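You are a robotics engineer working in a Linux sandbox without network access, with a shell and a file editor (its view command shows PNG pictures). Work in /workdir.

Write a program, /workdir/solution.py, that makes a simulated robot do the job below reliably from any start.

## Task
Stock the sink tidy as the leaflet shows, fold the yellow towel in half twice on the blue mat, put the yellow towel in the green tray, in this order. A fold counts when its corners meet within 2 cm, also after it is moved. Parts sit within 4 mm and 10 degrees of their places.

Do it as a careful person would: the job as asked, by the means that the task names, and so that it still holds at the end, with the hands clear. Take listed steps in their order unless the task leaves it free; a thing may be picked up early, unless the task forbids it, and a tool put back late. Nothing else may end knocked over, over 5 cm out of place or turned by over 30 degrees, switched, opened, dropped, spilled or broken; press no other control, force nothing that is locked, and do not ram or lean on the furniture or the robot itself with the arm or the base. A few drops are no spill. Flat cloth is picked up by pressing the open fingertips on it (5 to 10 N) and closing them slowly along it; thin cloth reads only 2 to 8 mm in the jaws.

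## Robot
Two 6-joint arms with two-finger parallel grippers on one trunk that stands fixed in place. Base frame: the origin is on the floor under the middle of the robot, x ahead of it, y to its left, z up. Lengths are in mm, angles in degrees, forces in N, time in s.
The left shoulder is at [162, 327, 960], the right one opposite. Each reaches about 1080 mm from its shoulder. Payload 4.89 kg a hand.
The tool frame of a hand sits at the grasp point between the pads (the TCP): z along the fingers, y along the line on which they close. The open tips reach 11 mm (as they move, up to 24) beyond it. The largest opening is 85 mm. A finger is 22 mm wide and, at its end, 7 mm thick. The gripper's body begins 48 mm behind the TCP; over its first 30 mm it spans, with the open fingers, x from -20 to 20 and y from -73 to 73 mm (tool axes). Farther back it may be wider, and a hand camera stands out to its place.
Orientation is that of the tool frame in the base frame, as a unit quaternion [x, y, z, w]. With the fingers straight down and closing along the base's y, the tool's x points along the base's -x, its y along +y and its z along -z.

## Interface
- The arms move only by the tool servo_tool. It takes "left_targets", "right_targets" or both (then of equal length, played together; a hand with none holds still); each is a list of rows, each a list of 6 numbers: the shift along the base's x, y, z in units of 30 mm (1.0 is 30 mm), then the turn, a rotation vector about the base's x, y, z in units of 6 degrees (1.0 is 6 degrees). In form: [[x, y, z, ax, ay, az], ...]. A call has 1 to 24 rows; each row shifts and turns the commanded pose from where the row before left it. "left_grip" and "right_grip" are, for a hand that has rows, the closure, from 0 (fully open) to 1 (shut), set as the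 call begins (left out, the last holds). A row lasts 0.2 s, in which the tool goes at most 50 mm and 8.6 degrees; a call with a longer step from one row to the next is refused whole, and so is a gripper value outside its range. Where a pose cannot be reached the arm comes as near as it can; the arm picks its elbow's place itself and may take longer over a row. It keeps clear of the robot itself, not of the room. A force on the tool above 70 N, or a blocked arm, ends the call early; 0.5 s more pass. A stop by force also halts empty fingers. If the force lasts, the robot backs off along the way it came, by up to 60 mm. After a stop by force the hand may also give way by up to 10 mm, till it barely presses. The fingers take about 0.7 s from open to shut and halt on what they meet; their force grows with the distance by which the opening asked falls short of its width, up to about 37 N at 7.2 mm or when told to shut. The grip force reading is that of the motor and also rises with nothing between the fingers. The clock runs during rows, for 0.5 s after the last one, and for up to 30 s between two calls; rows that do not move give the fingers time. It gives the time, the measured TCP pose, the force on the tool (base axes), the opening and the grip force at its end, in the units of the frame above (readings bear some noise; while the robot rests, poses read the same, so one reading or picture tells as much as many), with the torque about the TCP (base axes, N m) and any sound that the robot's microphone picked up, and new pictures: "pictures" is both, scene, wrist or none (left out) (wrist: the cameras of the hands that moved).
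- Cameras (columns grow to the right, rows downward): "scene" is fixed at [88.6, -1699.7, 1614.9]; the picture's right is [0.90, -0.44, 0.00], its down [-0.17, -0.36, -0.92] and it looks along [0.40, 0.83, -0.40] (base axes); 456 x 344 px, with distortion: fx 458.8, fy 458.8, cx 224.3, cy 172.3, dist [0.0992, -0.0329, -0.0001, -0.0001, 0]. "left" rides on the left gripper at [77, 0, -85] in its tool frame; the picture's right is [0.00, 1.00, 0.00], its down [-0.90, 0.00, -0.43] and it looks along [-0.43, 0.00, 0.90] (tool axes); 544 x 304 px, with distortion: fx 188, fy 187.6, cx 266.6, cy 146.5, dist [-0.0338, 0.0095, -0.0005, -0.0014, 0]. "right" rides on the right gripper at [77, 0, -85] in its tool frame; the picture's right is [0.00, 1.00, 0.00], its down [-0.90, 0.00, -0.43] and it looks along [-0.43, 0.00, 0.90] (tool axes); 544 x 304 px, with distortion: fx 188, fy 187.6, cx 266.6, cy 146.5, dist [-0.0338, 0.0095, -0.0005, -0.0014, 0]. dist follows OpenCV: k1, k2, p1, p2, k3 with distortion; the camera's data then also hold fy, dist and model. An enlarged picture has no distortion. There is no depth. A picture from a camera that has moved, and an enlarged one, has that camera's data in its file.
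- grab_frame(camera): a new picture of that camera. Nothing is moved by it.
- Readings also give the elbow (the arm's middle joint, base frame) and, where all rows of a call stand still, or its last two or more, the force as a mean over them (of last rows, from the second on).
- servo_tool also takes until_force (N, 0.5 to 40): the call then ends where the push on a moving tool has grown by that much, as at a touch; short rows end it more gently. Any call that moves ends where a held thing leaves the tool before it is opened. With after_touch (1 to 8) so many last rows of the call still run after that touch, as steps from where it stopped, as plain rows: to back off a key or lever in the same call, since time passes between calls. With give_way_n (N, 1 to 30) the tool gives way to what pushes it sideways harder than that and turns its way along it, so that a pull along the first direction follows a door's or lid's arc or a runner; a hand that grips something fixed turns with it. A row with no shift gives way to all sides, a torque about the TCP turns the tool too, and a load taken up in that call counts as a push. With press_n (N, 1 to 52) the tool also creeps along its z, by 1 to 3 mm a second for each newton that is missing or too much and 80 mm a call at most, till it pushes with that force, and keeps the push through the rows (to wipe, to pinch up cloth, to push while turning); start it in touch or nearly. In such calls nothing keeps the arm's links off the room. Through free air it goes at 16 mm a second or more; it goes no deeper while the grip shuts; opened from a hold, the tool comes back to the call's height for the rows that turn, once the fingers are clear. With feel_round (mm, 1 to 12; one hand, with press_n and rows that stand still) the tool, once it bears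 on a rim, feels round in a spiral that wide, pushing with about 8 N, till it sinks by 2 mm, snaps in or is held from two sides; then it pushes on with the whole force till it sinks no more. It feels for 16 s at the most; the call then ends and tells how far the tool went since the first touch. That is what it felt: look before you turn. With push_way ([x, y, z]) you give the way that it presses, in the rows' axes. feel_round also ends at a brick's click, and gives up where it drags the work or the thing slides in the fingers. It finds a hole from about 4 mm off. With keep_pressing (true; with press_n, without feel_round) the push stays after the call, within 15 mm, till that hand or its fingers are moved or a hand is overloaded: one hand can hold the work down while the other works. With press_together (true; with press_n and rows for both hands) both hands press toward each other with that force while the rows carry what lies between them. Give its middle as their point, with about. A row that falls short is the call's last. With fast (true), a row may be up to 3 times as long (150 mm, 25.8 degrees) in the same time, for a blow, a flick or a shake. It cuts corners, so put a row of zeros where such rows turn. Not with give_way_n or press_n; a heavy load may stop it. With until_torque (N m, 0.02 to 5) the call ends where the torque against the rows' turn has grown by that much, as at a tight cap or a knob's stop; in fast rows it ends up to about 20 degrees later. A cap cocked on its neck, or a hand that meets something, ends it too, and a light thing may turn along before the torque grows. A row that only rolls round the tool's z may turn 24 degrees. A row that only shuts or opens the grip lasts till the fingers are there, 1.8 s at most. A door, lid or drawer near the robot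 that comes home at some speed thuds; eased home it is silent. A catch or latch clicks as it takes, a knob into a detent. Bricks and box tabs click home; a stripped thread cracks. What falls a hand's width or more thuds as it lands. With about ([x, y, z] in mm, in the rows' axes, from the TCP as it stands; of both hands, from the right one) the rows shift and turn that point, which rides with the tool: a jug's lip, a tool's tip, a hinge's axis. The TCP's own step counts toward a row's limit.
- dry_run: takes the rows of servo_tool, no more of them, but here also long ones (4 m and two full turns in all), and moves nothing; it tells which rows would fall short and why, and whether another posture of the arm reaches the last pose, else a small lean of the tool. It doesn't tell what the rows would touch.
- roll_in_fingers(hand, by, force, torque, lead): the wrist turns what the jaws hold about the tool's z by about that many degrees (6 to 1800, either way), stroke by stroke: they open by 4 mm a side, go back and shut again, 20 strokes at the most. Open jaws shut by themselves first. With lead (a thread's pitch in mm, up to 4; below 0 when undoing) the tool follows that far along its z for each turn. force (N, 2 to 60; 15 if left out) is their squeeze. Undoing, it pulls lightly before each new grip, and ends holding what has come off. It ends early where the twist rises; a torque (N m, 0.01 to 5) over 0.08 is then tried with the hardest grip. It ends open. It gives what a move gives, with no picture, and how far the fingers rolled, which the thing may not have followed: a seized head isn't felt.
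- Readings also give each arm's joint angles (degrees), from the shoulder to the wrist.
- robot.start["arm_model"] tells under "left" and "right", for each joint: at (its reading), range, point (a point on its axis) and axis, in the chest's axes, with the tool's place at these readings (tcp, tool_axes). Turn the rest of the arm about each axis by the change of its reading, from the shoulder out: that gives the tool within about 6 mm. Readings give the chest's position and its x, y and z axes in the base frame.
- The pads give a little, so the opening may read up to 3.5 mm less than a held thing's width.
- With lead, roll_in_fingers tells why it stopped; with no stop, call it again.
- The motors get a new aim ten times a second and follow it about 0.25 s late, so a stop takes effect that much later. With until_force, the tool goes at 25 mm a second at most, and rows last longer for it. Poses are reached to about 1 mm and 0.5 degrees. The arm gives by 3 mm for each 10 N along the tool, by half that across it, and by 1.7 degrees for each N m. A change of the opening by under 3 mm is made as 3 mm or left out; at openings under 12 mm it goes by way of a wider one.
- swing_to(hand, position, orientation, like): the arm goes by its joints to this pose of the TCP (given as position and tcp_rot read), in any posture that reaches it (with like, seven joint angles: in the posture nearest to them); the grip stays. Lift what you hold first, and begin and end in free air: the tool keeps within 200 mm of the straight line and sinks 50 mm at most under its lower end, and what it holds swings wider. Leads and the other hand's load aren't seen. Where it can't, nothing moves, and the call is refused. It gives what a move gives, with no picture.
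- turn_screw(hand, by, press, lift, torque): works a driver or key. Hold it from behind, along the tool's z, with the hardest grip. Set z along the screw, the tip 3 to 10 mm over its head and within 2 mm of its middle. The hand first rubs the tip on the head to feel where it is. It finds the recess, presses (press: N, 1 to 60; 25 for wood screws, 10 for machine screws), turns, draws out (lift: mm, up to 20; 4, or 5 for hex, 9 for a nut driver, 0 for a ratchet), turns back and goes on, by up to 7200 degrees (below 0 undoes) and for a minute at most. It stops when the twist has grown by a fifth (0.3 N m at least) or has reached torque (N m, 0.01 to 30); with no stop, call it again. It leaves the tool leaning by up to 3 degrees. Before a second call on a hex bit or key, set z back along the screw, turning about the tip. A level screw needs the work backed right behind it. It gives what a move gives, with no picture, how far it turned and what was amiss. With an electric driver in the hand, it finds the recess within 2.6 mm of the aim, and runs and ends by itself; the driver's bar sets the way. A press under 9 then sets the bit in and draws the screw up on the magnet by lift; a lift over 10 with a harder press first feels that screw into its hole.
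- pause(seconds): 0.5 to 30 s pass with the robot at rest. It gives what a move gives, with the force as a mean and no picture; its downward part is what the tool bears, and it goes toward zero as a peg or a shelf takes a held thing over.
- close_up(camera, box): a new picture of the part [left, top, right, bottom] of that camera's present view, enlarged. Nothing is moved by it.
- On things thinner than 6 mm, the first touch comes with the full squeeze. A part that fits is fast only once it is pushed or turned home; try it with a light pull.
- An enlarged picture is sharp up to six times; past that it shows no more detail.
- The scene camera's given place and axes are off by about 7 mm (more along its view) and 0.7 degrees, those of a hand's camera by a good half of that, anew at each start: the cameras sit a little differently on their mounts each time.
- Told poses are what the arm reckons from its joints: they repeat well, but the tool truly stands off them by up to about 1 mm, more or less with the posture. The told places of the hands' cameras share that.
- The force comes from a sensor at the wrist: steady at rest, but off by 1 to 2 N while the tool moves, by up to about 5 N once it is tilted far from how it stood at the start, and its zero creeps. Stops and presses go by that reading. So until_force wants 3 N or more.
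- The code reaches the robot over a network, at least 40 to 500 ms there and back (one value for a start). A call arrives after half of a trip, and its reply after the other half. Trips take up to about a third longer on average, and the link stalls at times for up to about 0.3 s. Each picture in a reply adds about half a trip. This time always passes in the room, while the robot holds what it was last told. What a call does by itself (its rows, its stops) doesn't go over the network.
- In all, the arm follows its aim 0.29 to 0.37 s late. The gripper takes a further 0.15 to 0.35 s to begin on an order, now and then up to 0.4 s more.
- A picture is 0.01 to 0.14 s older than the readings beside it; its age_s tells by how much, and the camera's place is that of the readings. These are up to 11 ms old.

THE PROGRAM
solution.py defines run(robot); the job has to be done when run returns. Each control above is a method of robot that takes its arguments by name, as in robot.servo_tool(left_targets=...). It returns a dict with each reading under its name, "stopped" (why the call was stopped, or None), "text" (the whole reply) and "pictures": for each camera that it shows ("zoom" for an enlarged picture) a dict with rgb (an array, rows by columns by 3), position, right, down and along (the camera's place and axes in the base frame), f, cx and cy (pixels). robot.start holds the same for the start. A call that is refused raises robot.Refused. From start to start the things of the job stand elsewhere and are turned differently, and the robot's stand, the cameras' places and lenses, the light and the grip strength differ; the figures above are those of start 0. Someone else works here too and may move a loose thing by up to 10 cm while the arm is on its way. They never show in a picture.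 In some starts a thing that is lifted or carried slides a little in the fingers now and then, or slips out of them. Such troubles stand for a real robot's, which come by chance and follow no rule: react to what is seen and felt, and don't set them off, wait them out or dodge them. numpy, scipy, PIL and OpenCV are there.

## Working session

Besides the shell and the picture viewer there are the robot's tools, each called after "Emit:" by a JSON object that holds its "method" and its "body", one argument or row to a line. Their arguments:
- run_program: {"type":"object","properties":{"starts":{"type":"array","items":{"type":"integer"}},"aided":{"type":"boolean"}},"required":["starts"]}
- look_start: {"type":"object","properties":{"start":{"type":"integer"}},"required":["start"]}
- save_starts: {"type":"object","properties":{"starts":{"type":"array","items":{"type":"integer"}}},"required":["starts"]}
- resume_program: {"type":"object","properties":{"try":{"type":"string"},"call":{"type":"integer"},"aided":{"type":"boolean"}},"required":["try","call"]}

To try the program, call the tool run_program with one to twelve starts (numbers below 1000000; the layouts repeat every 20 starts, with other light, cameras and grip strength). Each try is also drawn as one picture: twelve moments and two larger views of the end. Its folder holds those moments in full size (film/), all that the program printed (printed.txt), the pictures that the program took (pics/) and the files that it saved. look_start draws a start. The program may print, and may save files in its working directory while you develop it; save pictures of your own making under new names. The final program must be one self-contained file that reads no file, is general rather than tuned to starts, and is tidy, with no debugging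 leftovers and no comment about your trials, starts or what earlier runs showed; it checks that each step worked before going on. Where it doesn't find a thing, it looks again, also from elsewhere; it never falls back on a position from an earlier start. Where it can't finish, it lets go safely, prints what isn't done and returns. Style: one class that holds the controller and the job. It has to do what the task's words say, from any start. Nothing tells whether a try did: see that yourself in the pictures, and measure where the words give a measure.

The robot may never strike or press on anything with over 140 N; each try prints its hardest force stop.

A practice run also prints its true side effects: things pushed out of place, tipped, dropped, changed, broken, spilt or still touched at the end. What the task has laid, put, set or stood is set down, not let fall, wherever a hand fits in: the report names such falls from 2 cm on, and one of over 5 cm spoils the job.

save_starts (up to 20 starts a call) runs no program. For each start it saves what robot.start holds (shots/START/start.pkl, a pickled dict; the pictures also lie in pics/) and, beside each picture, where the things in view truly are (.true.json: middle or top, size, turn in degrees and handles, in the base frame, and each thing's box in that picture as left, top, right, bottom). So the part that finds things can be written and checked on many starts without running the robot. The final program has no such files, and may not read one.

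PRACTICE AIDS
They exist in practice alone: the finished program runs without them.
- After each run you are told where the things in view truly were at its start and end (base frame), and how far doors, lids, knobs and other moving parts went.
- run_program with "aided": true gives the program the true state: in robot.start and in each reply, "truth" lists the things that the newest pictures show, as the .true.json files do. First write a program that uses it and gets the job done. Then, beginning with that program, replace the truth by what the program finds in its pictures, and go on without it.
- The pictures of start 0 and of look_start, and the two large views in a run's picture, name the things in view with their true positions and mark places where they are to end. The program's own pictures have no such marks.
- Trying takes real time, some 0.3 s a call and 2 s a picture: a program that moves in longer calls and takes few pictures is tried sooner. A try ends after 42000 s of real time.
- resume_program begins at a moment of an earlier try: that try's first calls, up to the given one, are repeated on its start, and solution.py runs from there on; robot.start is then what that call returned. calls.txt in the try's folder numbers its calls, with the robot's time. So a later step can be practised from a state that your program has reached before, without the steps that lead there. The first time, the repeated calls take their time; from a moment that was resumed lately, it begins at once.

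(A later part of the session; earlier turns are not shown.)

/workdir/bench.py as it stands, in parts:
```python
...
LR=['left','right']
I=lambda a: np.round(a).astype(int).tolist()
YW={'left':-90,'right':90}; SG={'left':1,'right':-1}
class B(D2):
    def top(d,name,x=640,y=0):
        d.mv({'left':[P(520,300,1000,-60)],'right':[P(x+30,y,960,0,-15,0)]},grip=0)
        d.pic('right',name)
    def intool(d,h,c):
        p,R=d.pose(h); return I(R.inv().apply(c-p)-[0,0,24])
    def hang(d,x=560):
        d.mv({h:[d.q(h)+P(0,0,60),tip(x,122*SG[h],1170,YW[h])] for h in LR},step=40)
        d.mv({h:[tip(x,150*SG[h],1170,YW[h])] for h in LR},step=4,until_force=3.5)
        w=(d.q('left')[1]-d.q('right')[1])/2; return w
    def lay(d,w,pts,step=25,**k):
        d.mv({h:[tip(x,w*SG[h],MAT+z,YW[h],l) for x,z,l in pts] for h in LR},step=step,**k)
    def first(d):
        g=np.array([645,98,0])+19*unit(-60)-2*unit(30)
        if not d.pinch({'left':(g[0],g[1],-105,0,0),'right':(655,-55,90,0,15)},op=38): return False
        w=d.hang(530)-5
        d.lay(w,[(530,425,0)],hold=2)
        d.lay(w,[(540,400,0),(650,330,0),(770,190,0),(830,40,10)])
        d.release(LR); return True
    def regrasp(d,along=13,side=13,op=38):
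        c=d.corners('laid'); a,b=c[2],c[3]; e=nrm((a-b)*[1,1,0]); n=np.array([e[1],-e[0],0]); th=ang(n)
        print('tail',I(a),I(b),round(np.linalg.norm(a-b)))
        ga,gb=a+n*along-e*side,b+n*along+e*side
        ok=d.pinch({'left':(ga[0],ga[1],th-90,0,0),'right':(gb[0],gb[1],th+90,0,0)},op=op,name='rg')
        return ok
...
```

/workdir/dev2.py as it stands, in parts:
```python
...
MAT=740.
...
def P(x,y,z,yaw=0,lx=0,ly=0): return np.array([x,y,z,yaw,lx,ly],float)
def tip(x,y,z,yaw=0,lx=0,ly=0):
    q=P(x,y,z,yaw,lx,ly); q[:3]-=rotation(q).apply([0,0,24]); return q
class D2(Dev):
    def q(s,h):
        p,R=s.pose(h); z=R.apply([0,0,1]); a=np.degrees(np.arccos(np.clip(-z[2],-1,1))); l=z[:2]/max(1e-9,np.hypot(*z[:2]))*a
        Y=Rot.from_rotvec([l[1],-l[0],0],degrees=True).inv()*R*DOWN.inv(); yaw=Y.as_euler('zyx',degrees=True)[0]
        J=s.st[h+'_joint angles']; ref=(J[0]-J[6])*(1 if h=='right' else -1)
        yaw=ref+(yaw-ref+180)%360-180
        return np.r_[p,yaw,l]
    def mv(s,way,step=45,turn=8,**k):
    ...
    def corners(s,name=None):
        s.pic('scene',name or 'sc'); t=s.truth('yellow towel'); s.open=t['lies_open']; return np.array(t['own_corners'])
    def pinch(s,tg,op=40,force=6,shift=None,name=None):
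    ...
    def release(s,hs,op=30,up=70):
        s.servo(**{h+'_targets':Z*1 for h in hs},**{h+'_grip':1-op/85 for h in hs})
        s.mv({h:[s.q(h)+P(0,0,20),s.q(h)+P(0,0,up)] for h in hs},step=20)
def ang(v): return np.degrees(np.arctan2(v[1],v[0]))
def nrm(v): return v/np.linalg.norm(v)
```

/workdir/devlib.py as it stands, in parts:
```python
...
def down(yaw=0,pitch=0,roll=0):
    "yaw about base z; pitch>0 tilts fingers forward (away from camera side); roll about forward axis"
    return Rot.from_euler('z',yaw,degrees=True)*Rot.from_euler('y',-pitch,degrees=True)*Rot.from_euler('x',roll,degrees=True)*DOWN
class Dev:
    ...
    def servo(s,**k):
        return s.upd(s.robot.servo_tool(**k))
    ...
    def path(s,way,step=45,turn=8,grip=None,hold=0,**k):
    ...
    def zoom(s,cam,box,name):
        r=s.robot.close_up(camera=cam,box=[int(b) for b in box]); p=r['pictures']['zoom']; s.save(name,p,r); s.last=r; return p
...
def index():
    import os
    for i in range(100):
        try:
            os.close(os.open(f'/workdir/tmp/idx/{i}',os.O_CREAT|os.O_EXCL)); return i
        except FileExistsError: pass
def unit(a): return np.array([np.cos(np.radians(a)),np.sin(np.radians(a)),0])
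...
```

View /workdir/tmp/m.png

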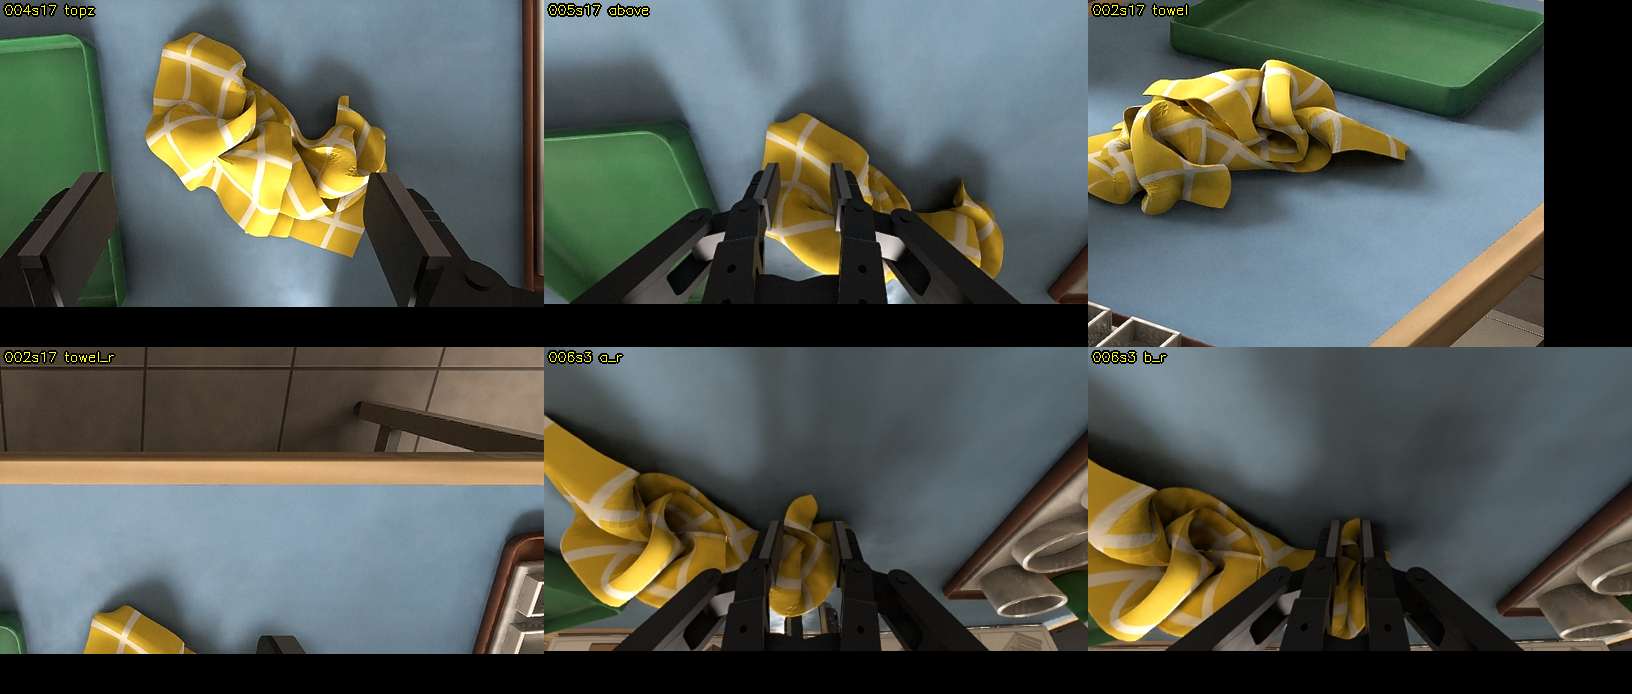

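```bash
cd /workdir && python3 - <<'E'
import pickle,numpy as np
np.set_printoptions(precision=2,suppress=True,linewidth=170)
for n in (0,7):
    S=pickle.load(open(f'shots/{n}/start.pkl','rb'))
    if n==0: print(S.keys())
    m=S['arm_model']
    for h in ('right',) if n else ('right','left'):
        print(h); 
        for k,v in m[h].items():
            if isinstance(v,list) and isinstance(v[0],dict):
                for j in v: print('   ',j)
            else: print('  ',k,v)
    print(S['chest position'],S['right_elbow'],S['right_position'],S['left_position'])
L=pickle.load(open('tmp/layouts.pkl','rb'))
def rect(t):
    c=np.array(t.get('middle',t.get('top'))[:2]); s=t['size']; a=np.radians(t.get('turn',t.get('turned',0))); R=np.array([[np.cos(a),-np.sin(a)],[np.sin(a),np.cos(a)]])
    return np.array([c+R@[i*s[0]/2,j*s[1]/2] for i,j in ((-1,-1),(1,-1),(1,1),(-1,1))])
print(L[0]['green tray']);print(L[0]['small brown tray'])
E
```

```text
dict_keys(['stopped', 'text', 't', 'left_position', 'left_tcp_rot', 'left_ft_force', 'left_wrist_torque', 'left_finger_gap', 'left_grasp_force', 'left_joint angles', 'left_elbow', 'right_position', 'right_tcp_rot', 'right_ft_force', 'right_wrist_torque', 'right_finger_gap', 'right_grasp_force', 'right_joint angles', 'right_elbow', 'chest position', 'chest axes', 'pictures', 'arm_model'])
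right
   at [6.2, 3.47, 0.0, 96.44, 99.86, 90.0, 6.2]
   range [[-170.0, 170.0], [-95.0, 112.0], [0.0, 0.0], [2.0, 164.0], [-66.0, 273.0], [-170.0, 170.0], [-175.0, 175.0]]
   point [[60.0, -420.0, 0.0], [45.1, -282.8, 0.0], [45.1, -282.8, 0.0], [84.8, -410.3, 424.2], [468.7, -368.6, 356.8], [455.0, -242.3, 356.8], [554.3, -231.5, 256.7]]
   axis [[0.0, 0.0, 1.0], [-0.108, 0.9942, 0.0], [0.0, 0.0, 0.0], [-0.108, 0.9942, 0.0], [0.108, -0.9942, 0.0], [-0.9942, -0.108, 0.0009], [-0.0009, -0.0001, -1.0]]
   slides [False, False, False, False, False, False, False]
   tcp [554.2, -231.5, 114.7]
   tool_axes [[-1.0, 0.0, 0.0009], [0.0, 1.0, -0.0001], [-0.0009, -0.0001, -1.0]]
left
   at [-47.63, -17.79, 0.0, 112.55, 94.86, 89.99, -47.59]
   range [[-170.0, 170.0], [-95.0, 112.0], [0.0, 0.0], [2.0, 164.0], [-66.0, 273.0], [-170.0, 170.0], [-175.0, 175.0]]
   point [[60.0, 420.0, 0.0], [162.0, 327.0, 0.0], [162.0, 327.0, 0.0], [-22.3, 319.3, 404.7], [240.9, 608.0, 372.1], [334.8, 522.4, 372.1], [402.3, 596.4, 272.3]]
   axis [[0.0, 0.0, -1.0], [-0.7388, 0.6739, 0.0], [0.0, 0.0, 0.0], [-0.7388, 0.6739, 0.0], [0.7388, -0.6739, 0.0], [0.6739, 0.7388, 0.0017], [-0.0013, -0.0012, 1.0]]
   slides [False, False, False, False, False, False, False]
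   tcp [402.5, 596.5, 130.3]
   tool_axes [[-1.0, -0.0007, -0.0013], [-0.0007, 1.0, 0.0012], [0.0013, 0.0012, -1.0]]
[-0.1, 0.0, 959.8] [85.1, -410.0, 1384.0] [554.3, -231.5, 1074.6] [402.3, 596.7, 1090.3]
right
   at [-8.52, 6.18, 0.0, 91.89, 98.19, 90.14, -8.53]
   range [[-170.0, 170.0], [-95.0, 112.0], [0.0, 0.0], [2.0, 164.0], [-66.0, 273.0], [-170.0, 170.0], [-175.0, 175.0]]
   point [[60.0, -420.0, 0.0], [80.5, -283.5, 0.0], [80.5, -283.5, 0.0], [106.3, -419.9, 422.5], [490.1, -477.4, 367.5], [508.9, -351.8, 367.5], [608.0, -366.9, 267.7]]
   axis [[0.0, 0.0, 1.0], [0.1482, 0.989, 0.0], [0.0, 0.0, 0.0], [0.1482, 0.989, 0.0], [-0.1482, -0.989, 0.0], [-0.989, 0.1482, -0.0021], [0.0017, -0.0027, -1.0]]
   slides [False, False, False, False, False, False, False]
   tcp [608.2, -367.3, 125.7]
   tool_axes [[-1.0, -0.0001, -0.0017], [-0.0001, 1.0, -0.0027], [0.0017, -0.0027, -1.0]]
[-0.1, 0.1, 960.2] [105.9, -419.8, 1383.0] [608.5, -367.0, 1085.8] [657.6, 239.1, 1038.9]Traceback (most recent call last):
  File "<stdin>", line 18, in <module>
KeyError: 'green tray'
```

```bash
cd /workdir && python3 - <<'E'
import pickle,numpy as np
L=pickle.load(open('tmp/layouts.pkl','rb'))
print(L[0].keys()); print(L[0]['linen tray']); print(L[0]['white sink tidy'])
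def rect(t,s=None):
    c=np.array(t.get('middle',t.get('top'))[:2]); s=s or t['size']; a=np.radians(t['turn']); R=np.array([[np.cos(a),-np.sin(a)],[np.sin(a),np.cos(a)]])
    return np.array([c+R@[i*s[0]/2,j*s[1]/2] for i,j in ((-1,-1),(1,-1),(1,1),(-1,1))])
for n in range(20):
    l=L[n]; g=l.get('linen tray'); b=l.get('small brown tray'); t=l.get('yellow towel')
    f=lambda r: np.round(r).astype(int).tolist()
    print(n,'towel',t and f(t['middle'][:2]),'green',g and (f(rect(g,(205,270))),round(g['turn'])),'brown',b and (f(rect(b)),round(b['turn'])))
E
```

```text
dict_keys(['white sink tidy', 'small dish soap bottle', 'wooden palm brush', 'black sink stopper', 'blue scouring block', 'pink soap bar', 'yellow towel', 'blue mat', 'linen tray'])
{'name': 'linen tray', 'top': [834.0, -457.0, 744.0], 'size': [199.0, 264.0], 'yaw': -68.0}
{'name': 'white sink tidy', 'centre': [868.0, 110.0, 762.0], 'size': [68.0, 282.0, 37.0], 'yaw': -85.0, 'tilt': 0, 'foot_top_z': [744.0, 781.0], 'box': [89, 204, 135, 247]}Traceback (most recent call last):
  File "<stdin>", line 10, in <module>
KeyError: 'middle'
```

```bash
cd /workdir && cat >> devlib.py <<'E'
def rect(t,s=None):
    c=np.array(t.get('centre',t.get('top'))[:2]); s=s or t['size']; a=np.radians(t['yaw']); R=np.array([[np.cos(a),-np.sin(a)],[np.sin(a),np.cos(a)]])
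    return np.array([c+R@[i*s[0]/2,j*s[1]/2] for i,j in ((-1,-1),(1,-1),(1,1),(-1,1))])
E
python3 - <<'E'
from devlib import *
L=pickle.load(open('tmp/layouts.pkl','rb'))
tiles=[]
for n in range(20):
    l=L[n]; im=np.full((330,400,3),255,np.uint8)
    px=lambda P: np.round(np.c_[200-(np.atleast_2d(P)[:,1]+150)/3.2,330-(np.atleast_2d(P)[:,0]-220)/3.2]).astype(np.int32)
    for x in range(300,1300,100): cv2.line(im,(0,int(px([x,0])[0,1])),(400,int(px([x,0])[0,1])),(235,235,235))
    for y in range(-700,500,100): cv2.line(im,(int(px([0,y])[0,0]),0),(int(px([0,y])[0,0]),330),(235,235,235) if y else (180,180,180))
    for k,t in l.items():
        if 'size' not in t or 'yaw' not in t: continue
        col={'linen tray':(0,160,0),'blue mat':(255,120,0),'small brown tray':(0,60,140),'white sink tidy':(0,0,0)}.get(k,(200,0,200))
        cv2.polylines(im,[px(rect(t,(205,270) if k=='linen tray' else None))],True,col)
    if 'small brown tray' not in l and 'white sink tidy' in l: pass
    t=l.get('yellow towel')
    if t: cv2.polylines(im,[px(np.array(t['own_corners']))],True,(0,200,230))
    for h,y in (('l',420),('r',-420)):
        a=np.radians(np.arange(-90,90,2)); cv2.polylines(im,[px(np.c_[60+915*np.cos(a),y+915*np.sin(a)])],False,(170,170,255))
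    cv2.putText(im,str(n),(3,20),0,.7,(0,0,0),2); cv2.rectangle(im,(0,0),(399,329),(0,0,0)); tiles.append(im)
cv2.imwrite('tmp/m.png',np.vstack([np.hstack(tiles[i:i+5]) for i in range(0,20,5)]))
E
```

```text
(no output)
```

View /workdir/tmp/m.png

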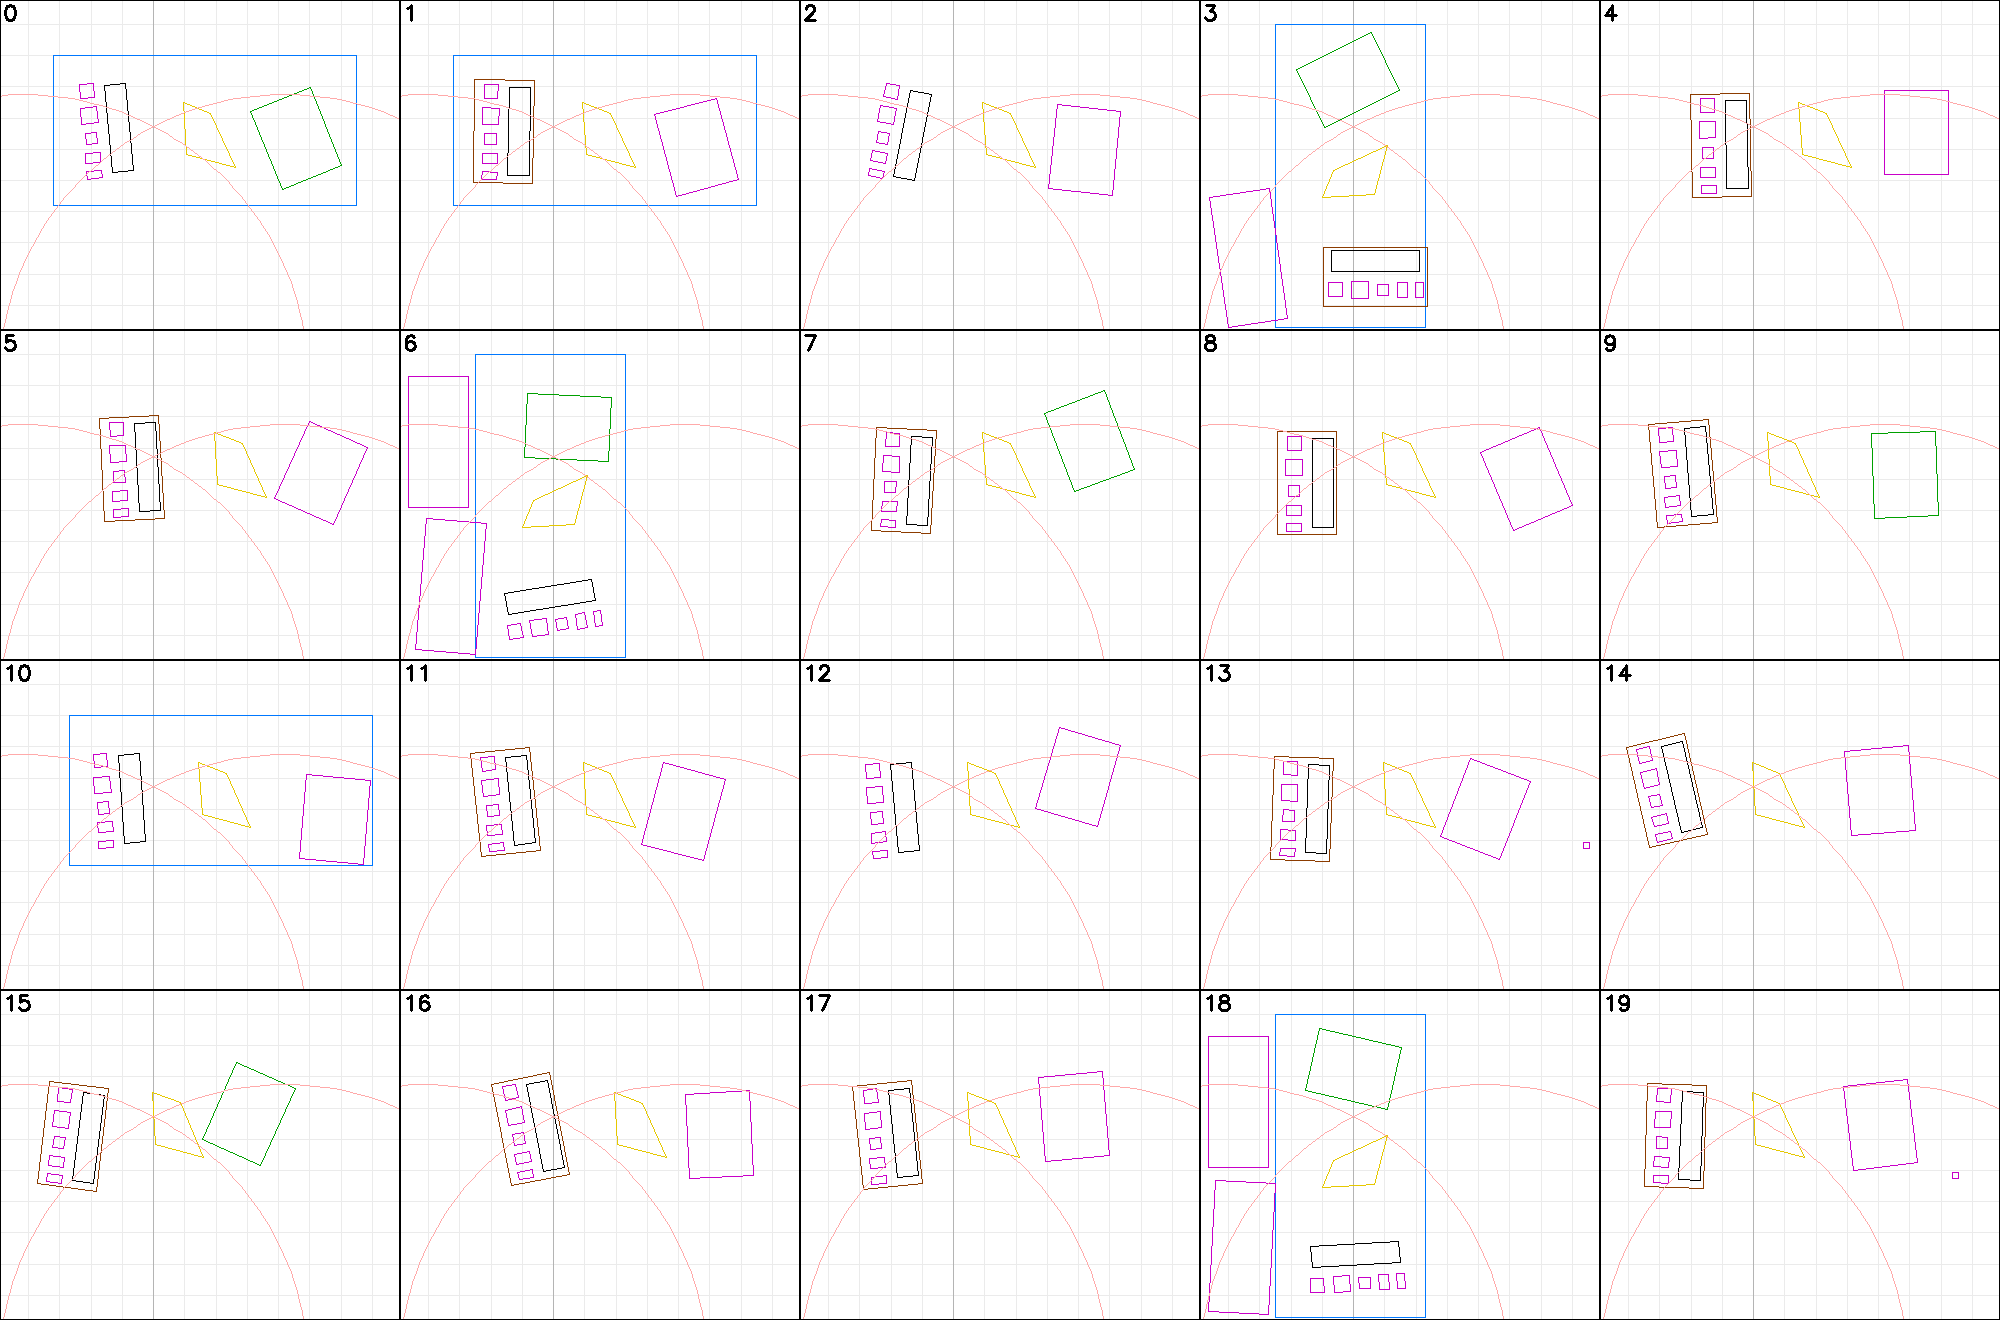

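```bash
cd /workdir && cat >> bench.py <<'E'
    def fold1b(d,back=20,H=10,roll=25,x0=600):
        w=d.hang(x0); print('taut',round(2*w)); w-=3
        d.lay(w,[(x0,425,0)],hold=2)
        d.lay(w,[(x0+10,395,0),(x0+110,330,0),(x0+225,200,10)],hold=1)
        c=d.corners('half'); a,b=c[1],c[0]; e=nrm((a-b)*[1,1,0]); n=np.array([e[1],-e[0],0]); m=(a+b)/2
        print('tail',I(a),I(b),round(np.linalg.norm(a-b)),d.intool('left',c[2]),d.intool('right',c[3]))
        def f1(dx,z,l): return {h:tip(*(m+e*w*SG[h]+n*(dx+back))[:2],MAT+z,YW[h]+ang(n),*(n[:2]*l)) for i,h in enumerate(LR)}
        pts=[f1(175,185,10),f1(95,110,roll),f1(20,35,roll),f1(0,H,roll)]
        d.mv({h:[p[h] for p in pts] for h in LR},step=22)
        c=d.corners(); print('down',I(c[2]-c[1]),I(c[3]-c[0]))
        d.release(LR,op=24)
        c=d.corners(); print('FOLD1',roll,H,'err',I(c[2]-c[1]),I(c[3]-c[0]),d.open,'t',d.st['t'])
        return c
    def take(d,h,g,u,op,shift=1.0,roll=0,force=8,pitch=0,yaw0=0):
        "g: middle between the open fingers, u: closing direction, inward"
        yaw=(ang(u)-90-yaw0+90)%180-90+yaw0; f=unit(yaw); l=(u*roll+f*pitch)[:2]
        T=lambda z: tip(g[0],g[1],z,yaw,*l)
        d.mv({h:[T(800),T(765)]},grip=1-op/85,hold=1); d.mv({h:[T(744)]},step=10)
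        d.servo(**{h+'_targets':Z*3},press_n=force); t0=d.st['t']
        if shift=='pre':
            d.servo(**{h+'_targets':[list(np.r_[u[:2]*op/2/30/5,0,0,0,0])]*5},press_n=force); shift=0
        n=max(2,int(op/4)) if shift else 2
        r=d.servo(**{h+'_targets':[list(np.r_[u[:2]*shift*op/2/30/n,0,0,0,0])]*n,h+'_grip':1},press_n=force)
        log=[(round(r['t']-t0,1),r[h+'_finger_gap'],r[h+'_grasp_force'])]
        if r[h+'_grasp_force']<15:
            r=d.servo(**{h+'_targets':Z*2,h+'_grip':1}); log.append((round(r['t']-t0,1),r[h+'_finger_gap'],r[h+'_grasp_force']))
        return log
    def trial2(d,h,o,op,shift,roll,force,name):
        c0=d.corners(); e=nrm((c0[1]-c0[0])*[1,1,0]); n=np.array([e[1],-e[0],0]); lo,hi={'left':(1,2),'right':(0,3)}[h]; u=-e*SG[h]
        g=c0[lo]+n*(12+max(0,(c0[hi]-c0[lo])@n))+u*(o+op/2)
        log=d.take(h,g,u,op,shift,roll,force); q0=d.q(h)
        d.mv({h:[q0+P(*(u*10)[:2],50)]},step=15); c=d.corners()
        d.zoom(h,[200,120,336,260],name)
        rel=lambda v: I([v@n,v@u,v[2]])
        print(name,(o,op,shift,roll,force),log,'gap',d.st[h+'_finger_gap'],'| before',rel(c0[hi]-c0[lo]),'bottom',d.intool(h,c[lo]),'top',d.intool(h,c[hi]),'other moved',I(c[1-lo]-c0[1-lo])[:2],I(c[5-hi]-c0[5-hi])[:2])
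        d.mv({h:[q0+P(*(-u*8)[:2],6)]},step=15); d.release([h],op=24,up=60)
        c=d.corners(); print('    after: bottom moved',rel(c[lo]-c0[lo]),'top moved',rel(c[hi]-c0[hi]))
        d.mv({h:[P(600,280*SG[h],900,0)]})
E
cat > solution.py <<'E'
import sys; sys.path.insert(0,'/workdir')
from bench import *
V=[[(-5,40,1,0,6),(-5,40,1,0,10)],[(-5,40,1,4,8),(-5,30,1,4,8)],[(6,40,1,0,8),(6,40,0,0,8)],[(-5,50,1,0,8),(-5,50,.5,0,8)],[(-5,40,'pre',0,8),(-15,40,'pre',0,8)],[(6,30,1,0,10),(10,50,1,0,10)]]
def run(robot):
    d=B(robot); var=index(); print('var',var)
    if not d.first(): return
    d.top('laid_top',700)
    if not d.regrasp(13,16,38): return
    c=d.fold1b(roll=[15,25,32][var%3],H=[9,14][var//3%2])
    d.mv({h:[P(600,280*SG[h],900,0)] for h in LR})
    v=V[var%6][::1 if var<6 else -1]
    d.trial2('left',*v[0],'t1'); d.trial2('right',*v[1],'t2')
E
rm -rf tmp/idx/*
```

```text
(no output)
```

Emit:
{"method": "run_program", "body": {
  "starts": [3,3,3,3,3,3,23,23,23,23,23,23],
  "aided": true
}}

```text
start 3: the program ran to its end; ended at 111 s after 56 calls; force stops 0; side effects: none; picture: runs/013_start3/film.png
truly, at the start (base frame, mm): white sink tidy middle [442.0, -69.0, 762.0], turned 0.0 degrees; small dish soap bottle middle [350.0, 58.0, 808.0], turned 0.0 degrees; wooden palm brush middle [350.0, -20.0, 775.0], turned 180.0 degrees; black sink stopper middle [350.0, -94.0, 760.0], turned 180.0 degrees; blue scouring block middle [350.0, -156.0, 765.0], turned 0.0 degrees; pink soap bar middle [350.0, -211.0, 764.0], turned 0.0 degrees; yellow towel middle [728.0, -13.0, 760.0], its own corners [[655.0, -66.0, 743.0], [645.0, 98.0, 742.0], [733.0, 63.0, 767.0], [812.0, -109.0, 741.0]], 25% lying open; blue mat top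 [715.0, 10.0, 740.0], turned 0.0 degrees; linen tray top [1021.0, 18.0, 744.0], turned 26.0 degrees; sink tidy leaflet middle [452.0, 335.0, 873.0], turned 8.0 degrees; small brown tray middle [392.0, -70.0, 746.0], turned 0.0 degrees
truly, at the end (base frame, mm): white sink tidy middle [442.0, -69.0, 762.0], turned 0.0 degrees; small dish soap bottle middle [350.0, 58.0, 808.0], turned 0.0 degrees; wooden palm brush middle [350.0, -20.0, 775.0], turned 180.0 degrees; black sink stopper middle [350.0, -94.0, 760.0], turned 180.0 degrees; blue scouring block middle [350.0, -156.0, 765.0], turned 0.0 degrees; pink soap bar middle [350.0, -211.0, 764.0], turned 0.0 degrees; yellow towel middle [695.0, -4.0, 744.0], its own corners [[593.0, -141.0, 741.0], [617.0, 143.0, 741.0], [629.0, 139.0, 744.0], [589.0, -129.0, 760.0]], 47% lying open; blue mat top [715.0, 10.0, 740.0], turned 0.0 degrees; linen tray top [1021.0, 18.0, 744.0], turned 26.0 degrees; sink tidy leaflet middle [452.0, 335.0, 873.0], turned 8.0 degrees; small brown tray middle [392.0, -70.0, 746.0], turned 0.0 degrees; pizza box leaflet middle [920.0, 368.0, 873.0], turned 0.0 degrees
var 1
  pinch {'left': (2.4, 42.7), 'right': (2.0, 42.7)} t 9.9
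  stopped: stopped in row 7 (left hand): the force on the tool changed by as much as was asked; the commanded pose now lies on the row's line, as far along as the tool got
tail [569, 108, 741] [645, -170, 753] 288
  pinch {'left': (2.4, 42.8), 'right': (2.8, 16.7)} t 47.3
  stopped: stopped in row 5 (left hand): the force on the tool changed by as much as was asked; the commanded pose now lies on the row's line, as far along as the tool got
taut 263
tail [618, 140, 741] [621, -154, 741] 294 [16, -1, 1] [10, 1, -16]
down [19, -2, 7] [15, 10, 22]
FOLD1 25 9 err [12, -4, 2] [4, 9, 20] 0.49 t 67.3
t1 (-5, 40, 1, 4, 8) [(3.1, 2.8, 43.4)] gap 2.8 | before [12, 4, 2] bottom [19, 1, -5] top [10, 1, -4] other moved [-10, 12] [-14, 15]
    after: bottom moved [5, 3, 0] top moved [5, 3, 0]
t2 (-5, 30, 1, 4, 8) [(2.5, 1.5, 42.5)] gap 1.5 | before [0, 12, 19] bottom [25, -33, 46] top [18, 0, -14] other moved [-5, 6] [-5, 6]
    after: bottom moved [-13, 0, 0] top moved [-18, 0, 0]

start 23: the program ran to its end; ended at 96 s after 59 calls; force stops 0; side effects: none; picture: runs/013_start23/film.png
truly, at the start (base frame, mm): white sink tidy middle [442.0, -69.0, 762.0], turned 0.0 degrees; small dish soap bottle middle [350.0, 58.0, 808.0], turned 0.0 degrees; wooden palm brush middle [350.0, -20.0, 775.0], turned 180.0 degrees; black sink stopper middle [350.0, -94.0, 760.0], turned 180.0 degrees; blue scouring block middle [350.0, -156.0, 765.0], turned 0.0 degrees; pink soap bar middle [350.0, -211.0, 764.0], turned 0.0 degrees; yellow towel middle [728.0, -13.0, 760.0], its own corners [[655.0, -66.0, 743.0], [645.0, 98.0, 742.0], [733.0, 63.0, 767.0], [812.0, -109.0, 741.0]], 25% lying open; linen tray top [1021.0, 18.0, 744.0], turned 26.0 degrees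; sink tidy leaflet middle [452.0, 335.0, 873.0], turned 8.0 degrees; small brown tray middle [392.0, -70.0, 746.0], turned 0.0 degrees
truly, at the end (base frame, mm): white sink tidy middle [442.0, -69.0, 762.0], turned 0.0 degrees; small dish soap bottle middle [350.0, 58.0, 808.0], turned 0.0 degrees; wooden palm brush middle [350.0, -20.0, 775.0], turned 180.0 degrees; black sink stopper middle [350.0, -94.0, 760.0], turned 180.0 degrees; blue scouring block middle [350.0, -156.0, 765.0], turned 0.0 degrees; pink soap bar middle [350.0, -211.0, 764.0], turned 0.0 degrees; yellow towel middle [705.0, -13.0, 743.0], its own corners [[607.0, -155.0, 741.0], [614.0, 135.0, 741.0], [602.0, 117.0, 754.0], [618.0, -149.0, 759.0]], 49% lying open; blue mat top [715.0, 10.0, 740.0], turned 0.0 degrees; linen tray top [1021.0, 18.0, 744.0], turned 26.0 degrees; sink tidy leaflet middle [452.0, 335.0, 873.0], turned 8.0 degrees; small brown tray middle [392.0, -70.0, 746.0], turned 0.0 degrees; pizza box leaflet middle [920.0, 368.0, 873.0], turned 0.0 degrees
var 0
  pinch {'left': (1.1, 33.1), 'right': (2.3, 11.2)} t 16.0
  stopped: stopped in row 8 (left hand): the force on the tool changed by as much as was asked; the commanded pose now lies on the row's line, as far along as the tool got
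tail [565, 102, 741] [654, -174, 753] 290
  pinch {'left': (2.3, 32.8), 'right': (2.3, 32.8)} t 44.5
  stopped: stopped in row 6 (left hand): the force on the tool changed by as much as was asked; the commanded pose now lies on the row's line, as far along as the tool got
taut 268
tail [617, 135, 741] [622, -155, 747] 290 [15, -1, 1] [3, 1, -18]
down [18, 1, 7] [20, 11, 19]
FOLD1 15 9 err [-2, -6, 0] [3, 6, 15] 0.48 t 61.3
t1 (-5, 40, 1, 0, 6) [(2.7, 1.9, 32.9)] gap 1.9 | before [-2, 6, 0] bottom [9, 46, 49] top [23, 0, 1] other moved [-7, 8] [-7, 12]
    after: bottom moved [1, -3, 0] top moved [-5, 9, 13]
t2 (-5, 40, 1, 0, 10) [(2.7, 2.3, 33.3)] gap 2.3 | before [3, 10, 18] bottom [17, -52, 44] top [1, -1, -17] other moved [-6, -4] [-10, -4]
    after: bottom moved [-2, -8, 0] top moved [6, -12, 0]
```

```bash
cd /workdir
mkdir -p src && cat > src/motion.py <<'E'
import numpy as np
from scipy.spatial.transform import Rotation as Rot

HANDS = ("left", "right")
SIDE = {"left": 1, "right": -1}
OTHER = {"left": "right", "right": "left"}
TABLE = 740.0
TIP = 24.0
DOWN = Rot.from_quat([0, 1, 0, 0])
STILL = [[0.0] * 6]
UP = np.array([0.0, 0.0, 1.0])


class Trouble(Exception):
    """A step did not go as planned."""


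class Motion:
    # A pose is [x, y, z, yaw, lean x, lean y]: the place of the shut fingertips, the turn of the hand about
    # the vertical, and the angles by which the fingers point away from straight down.

    @staticmethod
    def heading(angle):
        return np.array([np.cos(np.radians(angle)), np.sin(np.radians(angle))])

    @staticmethod
    def bearing(v):
        return float(np.degrees(np.arctan2(v[1], v[0])))

    @staticmethod
    def unit(v):
        return np.asarray(v, float) / np.linalg.norm(v)

    @staticmethod
    def pose(xy, z, yaw=0.0, lean=(0.0, 0.0)):
        return np.array([xy[0], xy[1], z, yaw, lean[0], lean[1]], float)

    @staticmethod
    def rotation(q):
        q = np.asarray(q)
        zero = np.zeros_like(q[..., 3])
        lean = Rot.from_rotvec(np.stack([q[..., 5], -q[..., 4], zero], -1), degrees=True)
        return lean * Rot.from_rotvec(np.stack([zero, zero, q[..., 3]], -1), degrees=True) * DOWN

    def where(self, hand):
        rot = Rot.from_quat(self.state[hand + "_tcp_rot"])
        z = rot.apply(UP)
        lean = z[:2] / max(1e-9, np.hypot(*z[:2])) * np.degrees(np.arccos(np.clip(-z[2], -1, 1)))
        yaw = (self.rotation([0, 0, 0, 0, *lean]) * DOWN.inv()).inv() * rot * DOWN.inv()
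        joints = self.state[hand + "_joint angles"]
        rough = (joints[6] - joints[0]) * SIDE[hand]
        yaw = rough + (yaw.as_rotvec(degrees=True)[2] - rough + 180) % 360 - 180
        return np.r_[self.state[hand + "_position"] + TIP * z, yaw, lean]

    def arm(self, hand, poses, gap):
        """Balls (centres, radii) that cover the arm at each pose, and how far it is from full stretch."""
        poses = np.atleast_2d(poses)
        axes = self.rotation(poses).as_matrix()
        z, side = axes[:, :, 2], SIDE[hand]
        tcp = poses[:, :3] - TIP * z
        base = np.array([60.0, 420.0 * side, 960.0])
        wrist = tcp - 242 * z
        reach = np.maximum(np.hypot(*(wrist - base)[:, :2].T), 140)
        turn = np.arctan2(*(wrist - base)[:, 1::-1].T) + side * np.arcsin(134 / reach)
        ahead = np.c_[np.cos(turn), np.sin(turn), 0 * turn]
        across = np.cross(UP, ahead)
        inward = -side * across
        link = np.cross(z, across)
        link /= np.linalg.norm(link, axis=1)[:, None]
        joint = wrist - 100 * link - 134 * inward
        span = np.linalg.norm(joint - base, axis=1)
        along = (joint - base) / span[:, None]
        short = np.clip(span, 60, 816)
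        part = (425 ** 2 - 392 ** 2 + short ** 2) / (2 * short)
        elbow = base + along * part[:, None] + np.cross(along, across) * np.sqrt(np.maximum(425 ** 2 - part ** 2, 0))[:, None]
        half = gap / 2
        body = [(0, s * y, back, r) for s in (1, -1) for y, back, r in
                ((half + 5, 5, 12), (half + 9, -20, 14), (half * 0.55 + 28, -52, 21), (32, -80, 21))]
        body += [(0, 0, -85, 34), (0, 0, -120, 40), (0, 0, -160, 42), (0, 0, -200, 42), (0, 0, -242, 44),
                 (0, 0, -265, 42), (77, 0, -95, 27), (50, 0, -115, 22)]
        body = np.array(body, float)
        balls = [tcp[:, None] + np.einsum("nij,kj->nki", axes, body[:, :3])]
        radii = list(body[:, 3])
        for start, end, count, radius in ((wrist - 120 * link, wrist - 40 * link, 3, 43),
                                          (joint - 15 * inward, joint + 90 * inward, 3, 43),
                                          (joint, elbow, 9, 44), (elbow, elbow + 140 * inward, 3, 62),
                                          (elbow + 138 * inward, base + 138 * inward, 7, 56)):
            balls.append(start[:, None] + (end - start)[:, None] * np.linspace(0, 1, count)[:, None])
            radii += [radius] * count
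        twist = np.abs(poses[:, 3] - np.degrees(turn))
        return np.concatenate(balls, 1), np.array(radii), np.minimum(817 - span, 3 * (175 - twist))

    def room(self, hand, poses, gap):
        """The least distance, at each pose, of the arm from the room's things, and from the end of its reach."""
        balls, radii, slack = self.arm(hand, poses, gap)
        free = (balls[:, :, 2] - radii - TABLE)[:, [2, 3, *range(6, len(radii))]].min(1)
        for centre, angle, size, top in self.blocks.values():
            c, s = self.heading(angle)
            d = balls[:, :, :2] - centre
            out = np.stack([np.abs(d @ [c, s]) - size[0] / 2, np.abs(d @ [-s, c]) - size[1] / 2,
                            balls[:, :, 2] - top], -1)
            dist = np.linalg.norm(np.maximum(out, 0), axis=-1) + np.minimum(out.max(-1), 0)
            free = np.minimum(free, (dist - radii).min(1))
        return free, slack

    def apart(self, left, right, gap):
        """The least distance between the arms for each pair of poses."""
        a, radii, _ = self.arm("left", left, gap)
        b = self.arm("right", right, gap)[0]
        square = (a * a).sum(-1)[:, :, None] + (b * b).sum(-1)[:, None] - 2 * a @ b.transpose(0, 2, 1)
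        return (np.sqrt(np.maximum(square, 0)) - radii[:, None] - radii).min((1, 2))

    def servo(self, **order):
        reply = self.robot.servo_tool(**order)
        self.state.update(reply)
        return reply

    def spread(self, ways, step, turn=8.2):
        """The poses, row by row, that lead the hands through their waypoints together."""
        rows = {hand: [self.where(hand)] for hand in ways}
        for goals in zip(*ways.values()):
            count = 1
            for hand, goal in zip(ways, goals):
                change = goal - rows[hand][-1]
                angle = np.linalg.norm(change[3:])
                count = max(count, (np.linalg.norm(change[:3]) + 0.42 * angle) / step, angle / turn)
            count = int(np.ceil(count))
            for hand, goal in zip(ways, goals):
                rows[hand] += list(np.linspace(rows[hand][-1], goal, count + 1)[1:])
        return {hand: np.array(poses) for hand, poses in rows.items()}

    def move(self, ways, step=46, gap=None, rest=0, **options):
        """Leads each hand through its waypoints. Returns why the move was stopped, or None."""
        rows = {}
        for hand, poses in self.spread(ways, step).items():
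            rots = self.rotation(poses)
            shifts = np.diff(poses[:, :3] - TIP * rots.apply(UP), axis=0) / 30
            turns = (rots[1:] * rots[:-1].inv()).as_rotvec(degrees=True) / 6
            rows[hand] = np.c_[shifts, turns].tolist() + STILL * rest
        total = len(rows[hand])
        size = int(np.ceil(total / np.ceil(total / 24)))
        for first in range(0, total, size):
            order = {hand + "_targets": rows[hand][first:first + size] for hand in ways}
            if gap is not None:
                order.update({hand + "_grip": 1 - gap / 85 for hand in ways})
            stopped = self.servo(**order, **options)["stopped"]
            if stopped:
                return stopped
        return None
E
cat > solution.py <<'E'
import sys; sys.path[:0]=['/workdir','/workdir/src']
from motion import *
import pickle
class T(Motion):
    def __init__(s,robot): s.robot=robot; s.state=dict(robot.start); s.blocks={}
def run(robot):
    d=T(robot); rng=np.random.default_rng(int(abs(robot.start['left_position'][0])))
    for h in HANDS:
        b,r,s=d.arm(h,d.where(h),85); print(h,np.round(d.where(h)),np.round(b[0,30]),robot.start[h+'_elbow'])
    d.move({h:[d.pose((550,300*SIDE[h]),1100,0)] for h in HANDS},gap=40,rest=2)
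    out=[]
    for k in range(45):
        c=np.array([rng.uniform(620,800),rng.uniform(-200,100)]); a=rng.uniform(-10,90); u=d.heading(90+a)
        P={h:(rng.uniform(-100,30)*SIDE[h],np.array([rng.uniform(0,30),rng.uniform(-10,10)]),rng.uniform(750,800)) for h in HANDS}
        ds=np.linspace(300,40,22)
        Q={h:np.array([d.where(h),d.pose((600,320*SIDE[h]),900,P[h][0],P[h][1])]+[d.pose(c+u*x/2*SIDE[h],P[h][2],P[h][0],P[h][1]) for x in ds]) for h in HANDS}
        rows={}
        for h in HANDS:
            R=d.rotation(Q[h]); rows[h+'_targets']=np.c_[np.diff(Q[h][:,:3]-24*R.apply(UP),axis=0)/30,(R[1:]*R[:-1].inv()).as_rotvec(degrees=True)/6].tolist()
        r=robot.dry_run(**rows)
        if k==0: print({k:v for k,v in r.items() if k not in('pictures',)})
        out.append((Q,r['text']))
    pickle.dump(out,open('dry.pkl','wb'))
E
```

```text
(no output)
```

Emit:
{"method": "run_program", "body": {
  "starts": [0,1]
}}

```text
start 0: the program ran to its end; ended at 8 s after 46 calls; force stops 0; side effects: none; picture: runs/014_start0/film.png
truly, at the start (base frame, mm): white sink tidy middle [868.0, 110.0, 762.0], turned -85.0 degrees; small dish soap bottle middle [986.0, 213.0, 808.0], turned -85.0 degrees; wooden palm brush middle [908.0, 206.0, 775.0], turned 95.0 degrees; black sink stopper middle [835.0, 200.0, 760.0], turned 95.0 degrees; blue scouring block middle [773.0, 194.0, 765.0], turned -85.0 degrees; pink soap bar middle [718.0, 189.0, 764.0], turned -85.0 degrees; yellow towel middle [837.0, -178.0, 760.0], its own corners [[784.0, -105.0, 743.0], [948.0, -95.0, 742.0], [913.0, -183.0, 767.0], [741.0, -262.0, 741.0]], 25% lying open; blue mat top [860.0, -165.0, 740.0], turned -90.0 degrees; linen tray top [834.0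, -457.0, 744.0], turned -68.0 degrees
truly, at the end (base frame, mm): white sink tidy middle [868.0, 110.0, 762.0], turned -85.0 degrees; small dish soap bottle middle [986.0, 213.0, 808.0], turned -85.0 degrees; wooden palm brush middle [908.0, 206.0, 775.0], turned 95.0 degrees; black sink stopper middle [835.0, 200.0, 760.0], turned 95.0 degrees; blue scouring block middle [773.0, 194.0, 765.0], turned -85.0 degrees; pink soap bar middle [718.0, 189.0, 764.0], turned -85.0 degrees; yellow towel middle [837.0, -178.0, 760.0], its own corners [[784.0, -105.0, 743.0], [948.0, -95.0, 742.0], [913.0, -183.0, 767.0], [741.0, -262.0, 741.0]], 25% lying open; blue mat top [860.0, -165.0, 740.0], turned -90.0 degrees; linen tray top [834.0, -457.0, 744.0], turned -68.0 degrees
left [ 402.  597. 1066.    0.    0.    0.] [ -28.  324. 1365.] [-22.0, 318.9, 1365.2]
right [ 554. -232. 1051.    0.    0.    0.] [  85. -417. 1384.] [85.1, -410.0, 1384.0]
{'stopped': None, 'text': 'every row is in reach', 'every row is in reach': ''}

start 1: the program ran to its end; ended at 22 s after 46 calls; force stops 0; side effects: none; picture: runs/014_start1/film.png
truly, at the start (base frame, mm): white sink tidy middle [856.0, 110.0, 762.0], turned -91.0 degrees; small dish soap bottle middle [984.0, 200.0, 808.0], turned -91.0 degrees; wooden palm brush middle [906.0, 201.0, 775.0], turned 89.0 degrees; black sink stopper middle [832.0, 202.0, 760.0], turned 89.0 degrees; blue scouring block middle [770.0, 204.0, 765.0], turned -91.0 degrees; pink soap bar middle [715.0, 205.0, 764.0], turned -91.0 degrees; yellow towel middle [837.0, -177.0, 760.0], its own corners [[784.0, -105.0, 743.0], [948.0, -94.0, 742.0], [913.0, -183.0, 767.0], [742.0, -261.0, 741.0]], 25% lying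 open; blue mat top [860.0, -165.0, 740.0], turned -90.0 degrees; linen tray top [806.0, -458.0, 744.0], turned -75.0 degrees; small brown tray middle [856.0, 160.0, 746.0], turned -91.0 degrees; green tray middle [806.0, -458.0, 754.0], turned -75.0 degrees
truly, at the end (base frame, mm): white sink tidy middle [856.0, 110.0, 762.0], turned -91.0 degrees; small dish soap bottle middle [984.0, 200.0, 808.0], turned -91.0 degrees; wooden palm brush middle [906.0, 201.0, 775.0], turned 89.0 degrees; black sink stopper middle [832.0, 202.0, 760.0], turned 89.0 degrees; blue scouring block middle [770.0, 204.0, 765.0], turned -91.0 degrees; pink soap bar middle [715.0, 205.0, 764.0], turned -91.0 degrees; yellow towel middle [837.0, -177.0, 760.0], its own corners [[784.0, -105.0, 743.0], [948.0, -94.0, 742.0], [913.0, -183.0, 767.0], [742.0, -261.0, 741.0]], 25% lying open; blue mat top [860.0, -165.0, 740.0], turned -90.0 degrees; linen tray top [806.0, -458.0, 744.0], turned -75.0 degrees
left [724. 320. 962.   0.   0.   0.] [ 243.  429. 1343.] [242.9, 422.0, 1343.1]
right [ 660. -371. 1065.    0.    0.   -0.] [ 156. -434. 1374.] [156.9, -427.0, 1373.9]
{'stopped': None, 'text': 'every row is in reach', 'every row is in reach': ''}
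```

```bash
cd /workdir && python3 - <<'E'
import sys; sys.path[:0]=['src']
from motion import *
import pickle,re
d=Motion(); d.blocks={}
out=pickle.load(open('runs/014_start0/dry.pkl','rb'))+pickle.load(open('runs/014_start1/dry.pkl','rb'))
seen=0
for Q,t in out:
    ap=d.apart(Q['left'][1:],Q['right'][1:],40); sl=np.minimum(d.arm('left',Q['left'][1:],40)[2],d.arm('right',Q['right'][1:],40)[2])
    if t!='every row is in reach' and seen<4: print(t[:500]); seen+=1
    m=re.search(r'rows? (\d+)',t)
    if m: i=int(m.group(1))-1; print('[',i,round(ap[i]),round(sl[i]),'arm' if 'other' in t else '',end='] ')
    else: print('ok',round(ap.min()),round(sl.min()),end='; ')
E
```

```text
ok -9 200; ok -47 133; ok -27 272; ok -19 77; ok -32 80; ok -63 106; ok -74 196; ok -75 171; left hand would fall short: row 19 (row 19: the arm would meet the other arm; short by 6.0 mm and 0.0 degrees; another posture of the arm reaches the last pose)
[ 18 -10 125 arm] ok -20 116; left hand would fall short: row 22 (row 22: the arm would meet the other arm; short by 6.0 mm and 0.0 degrees; another posture of the arm reaches the last pose)
[ 21 -16 235 arm] ok -25 87; ok -71 98; left hand would fall short: row 21 (row 21: the arm would meet the other arm; short by 4.0 mm and 0.0 degrees; another posture of the arm reaches the last pose)
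[ 20 -24 177 arm] right hand would fall short: row 21 (row 21: the arm would meet the other arm; short by 6.0 mm and 0.0 degrees; another posture of the arm reaches the last pose)
[ 20 -28 290 arm] ok -29 164; [ 19 -32 153 arm] ok -31 122; ok -26 158; [ 16 -32 231 arm] [ 8 -1 157 arm] [ 15 -13 214 arm] ok -47 96; ok -55 196; [ 19 -11 200 arm] ok -30 205; ok -53 204; [ 13 -8 227 arm] [ 19 -12 135 arm] [ 15 -7 172 arm] ok -54 58; ok -12 221; [ 3 -1 134 arm] ok -76 145; [ 22 -14 132 arm] ok -30 113; [ 13 -7 232 arm] ok -29 131; [ 13 -3 268 arm] ok -28 146; ok -23 112; ok -42 259; ok -31 152; ok -49 207; ok -71 161; ok -38 194; ok -65 207; ok -52 74; [ 15 -6 113 arm] [ 19 -5 171 arm] ok -72 6; ok -26 139; ok -69 174; ok -51 212; [ 20 -32 137 arm] ok -5 139; ok -51 103; ok -82 105; ok -73 201; [ 19 -25 220 arm] [ 18 -22 144 arm] ok -23 268; ok -32 162; ok -56 149; ok -21 205; ok -29 216; ok -81 75; ok -77 63; ok -29 62; [ 1 88 -7 arm] ok -41 144; ok -37 212; ok -72 217; [ 12 -7 175 arm] ok -56 145; ok -34 263; ok -8 191; ok -81 133; ok -29 232; ok -31 126; ok -67 40; ok -62 127; ok -62 118; ok -66 56; ok -68 114; ok -37 185; ok -63 223; [ 5 -3 56 arm] [ 19 -9 160 arm] ok -32 127; 
```

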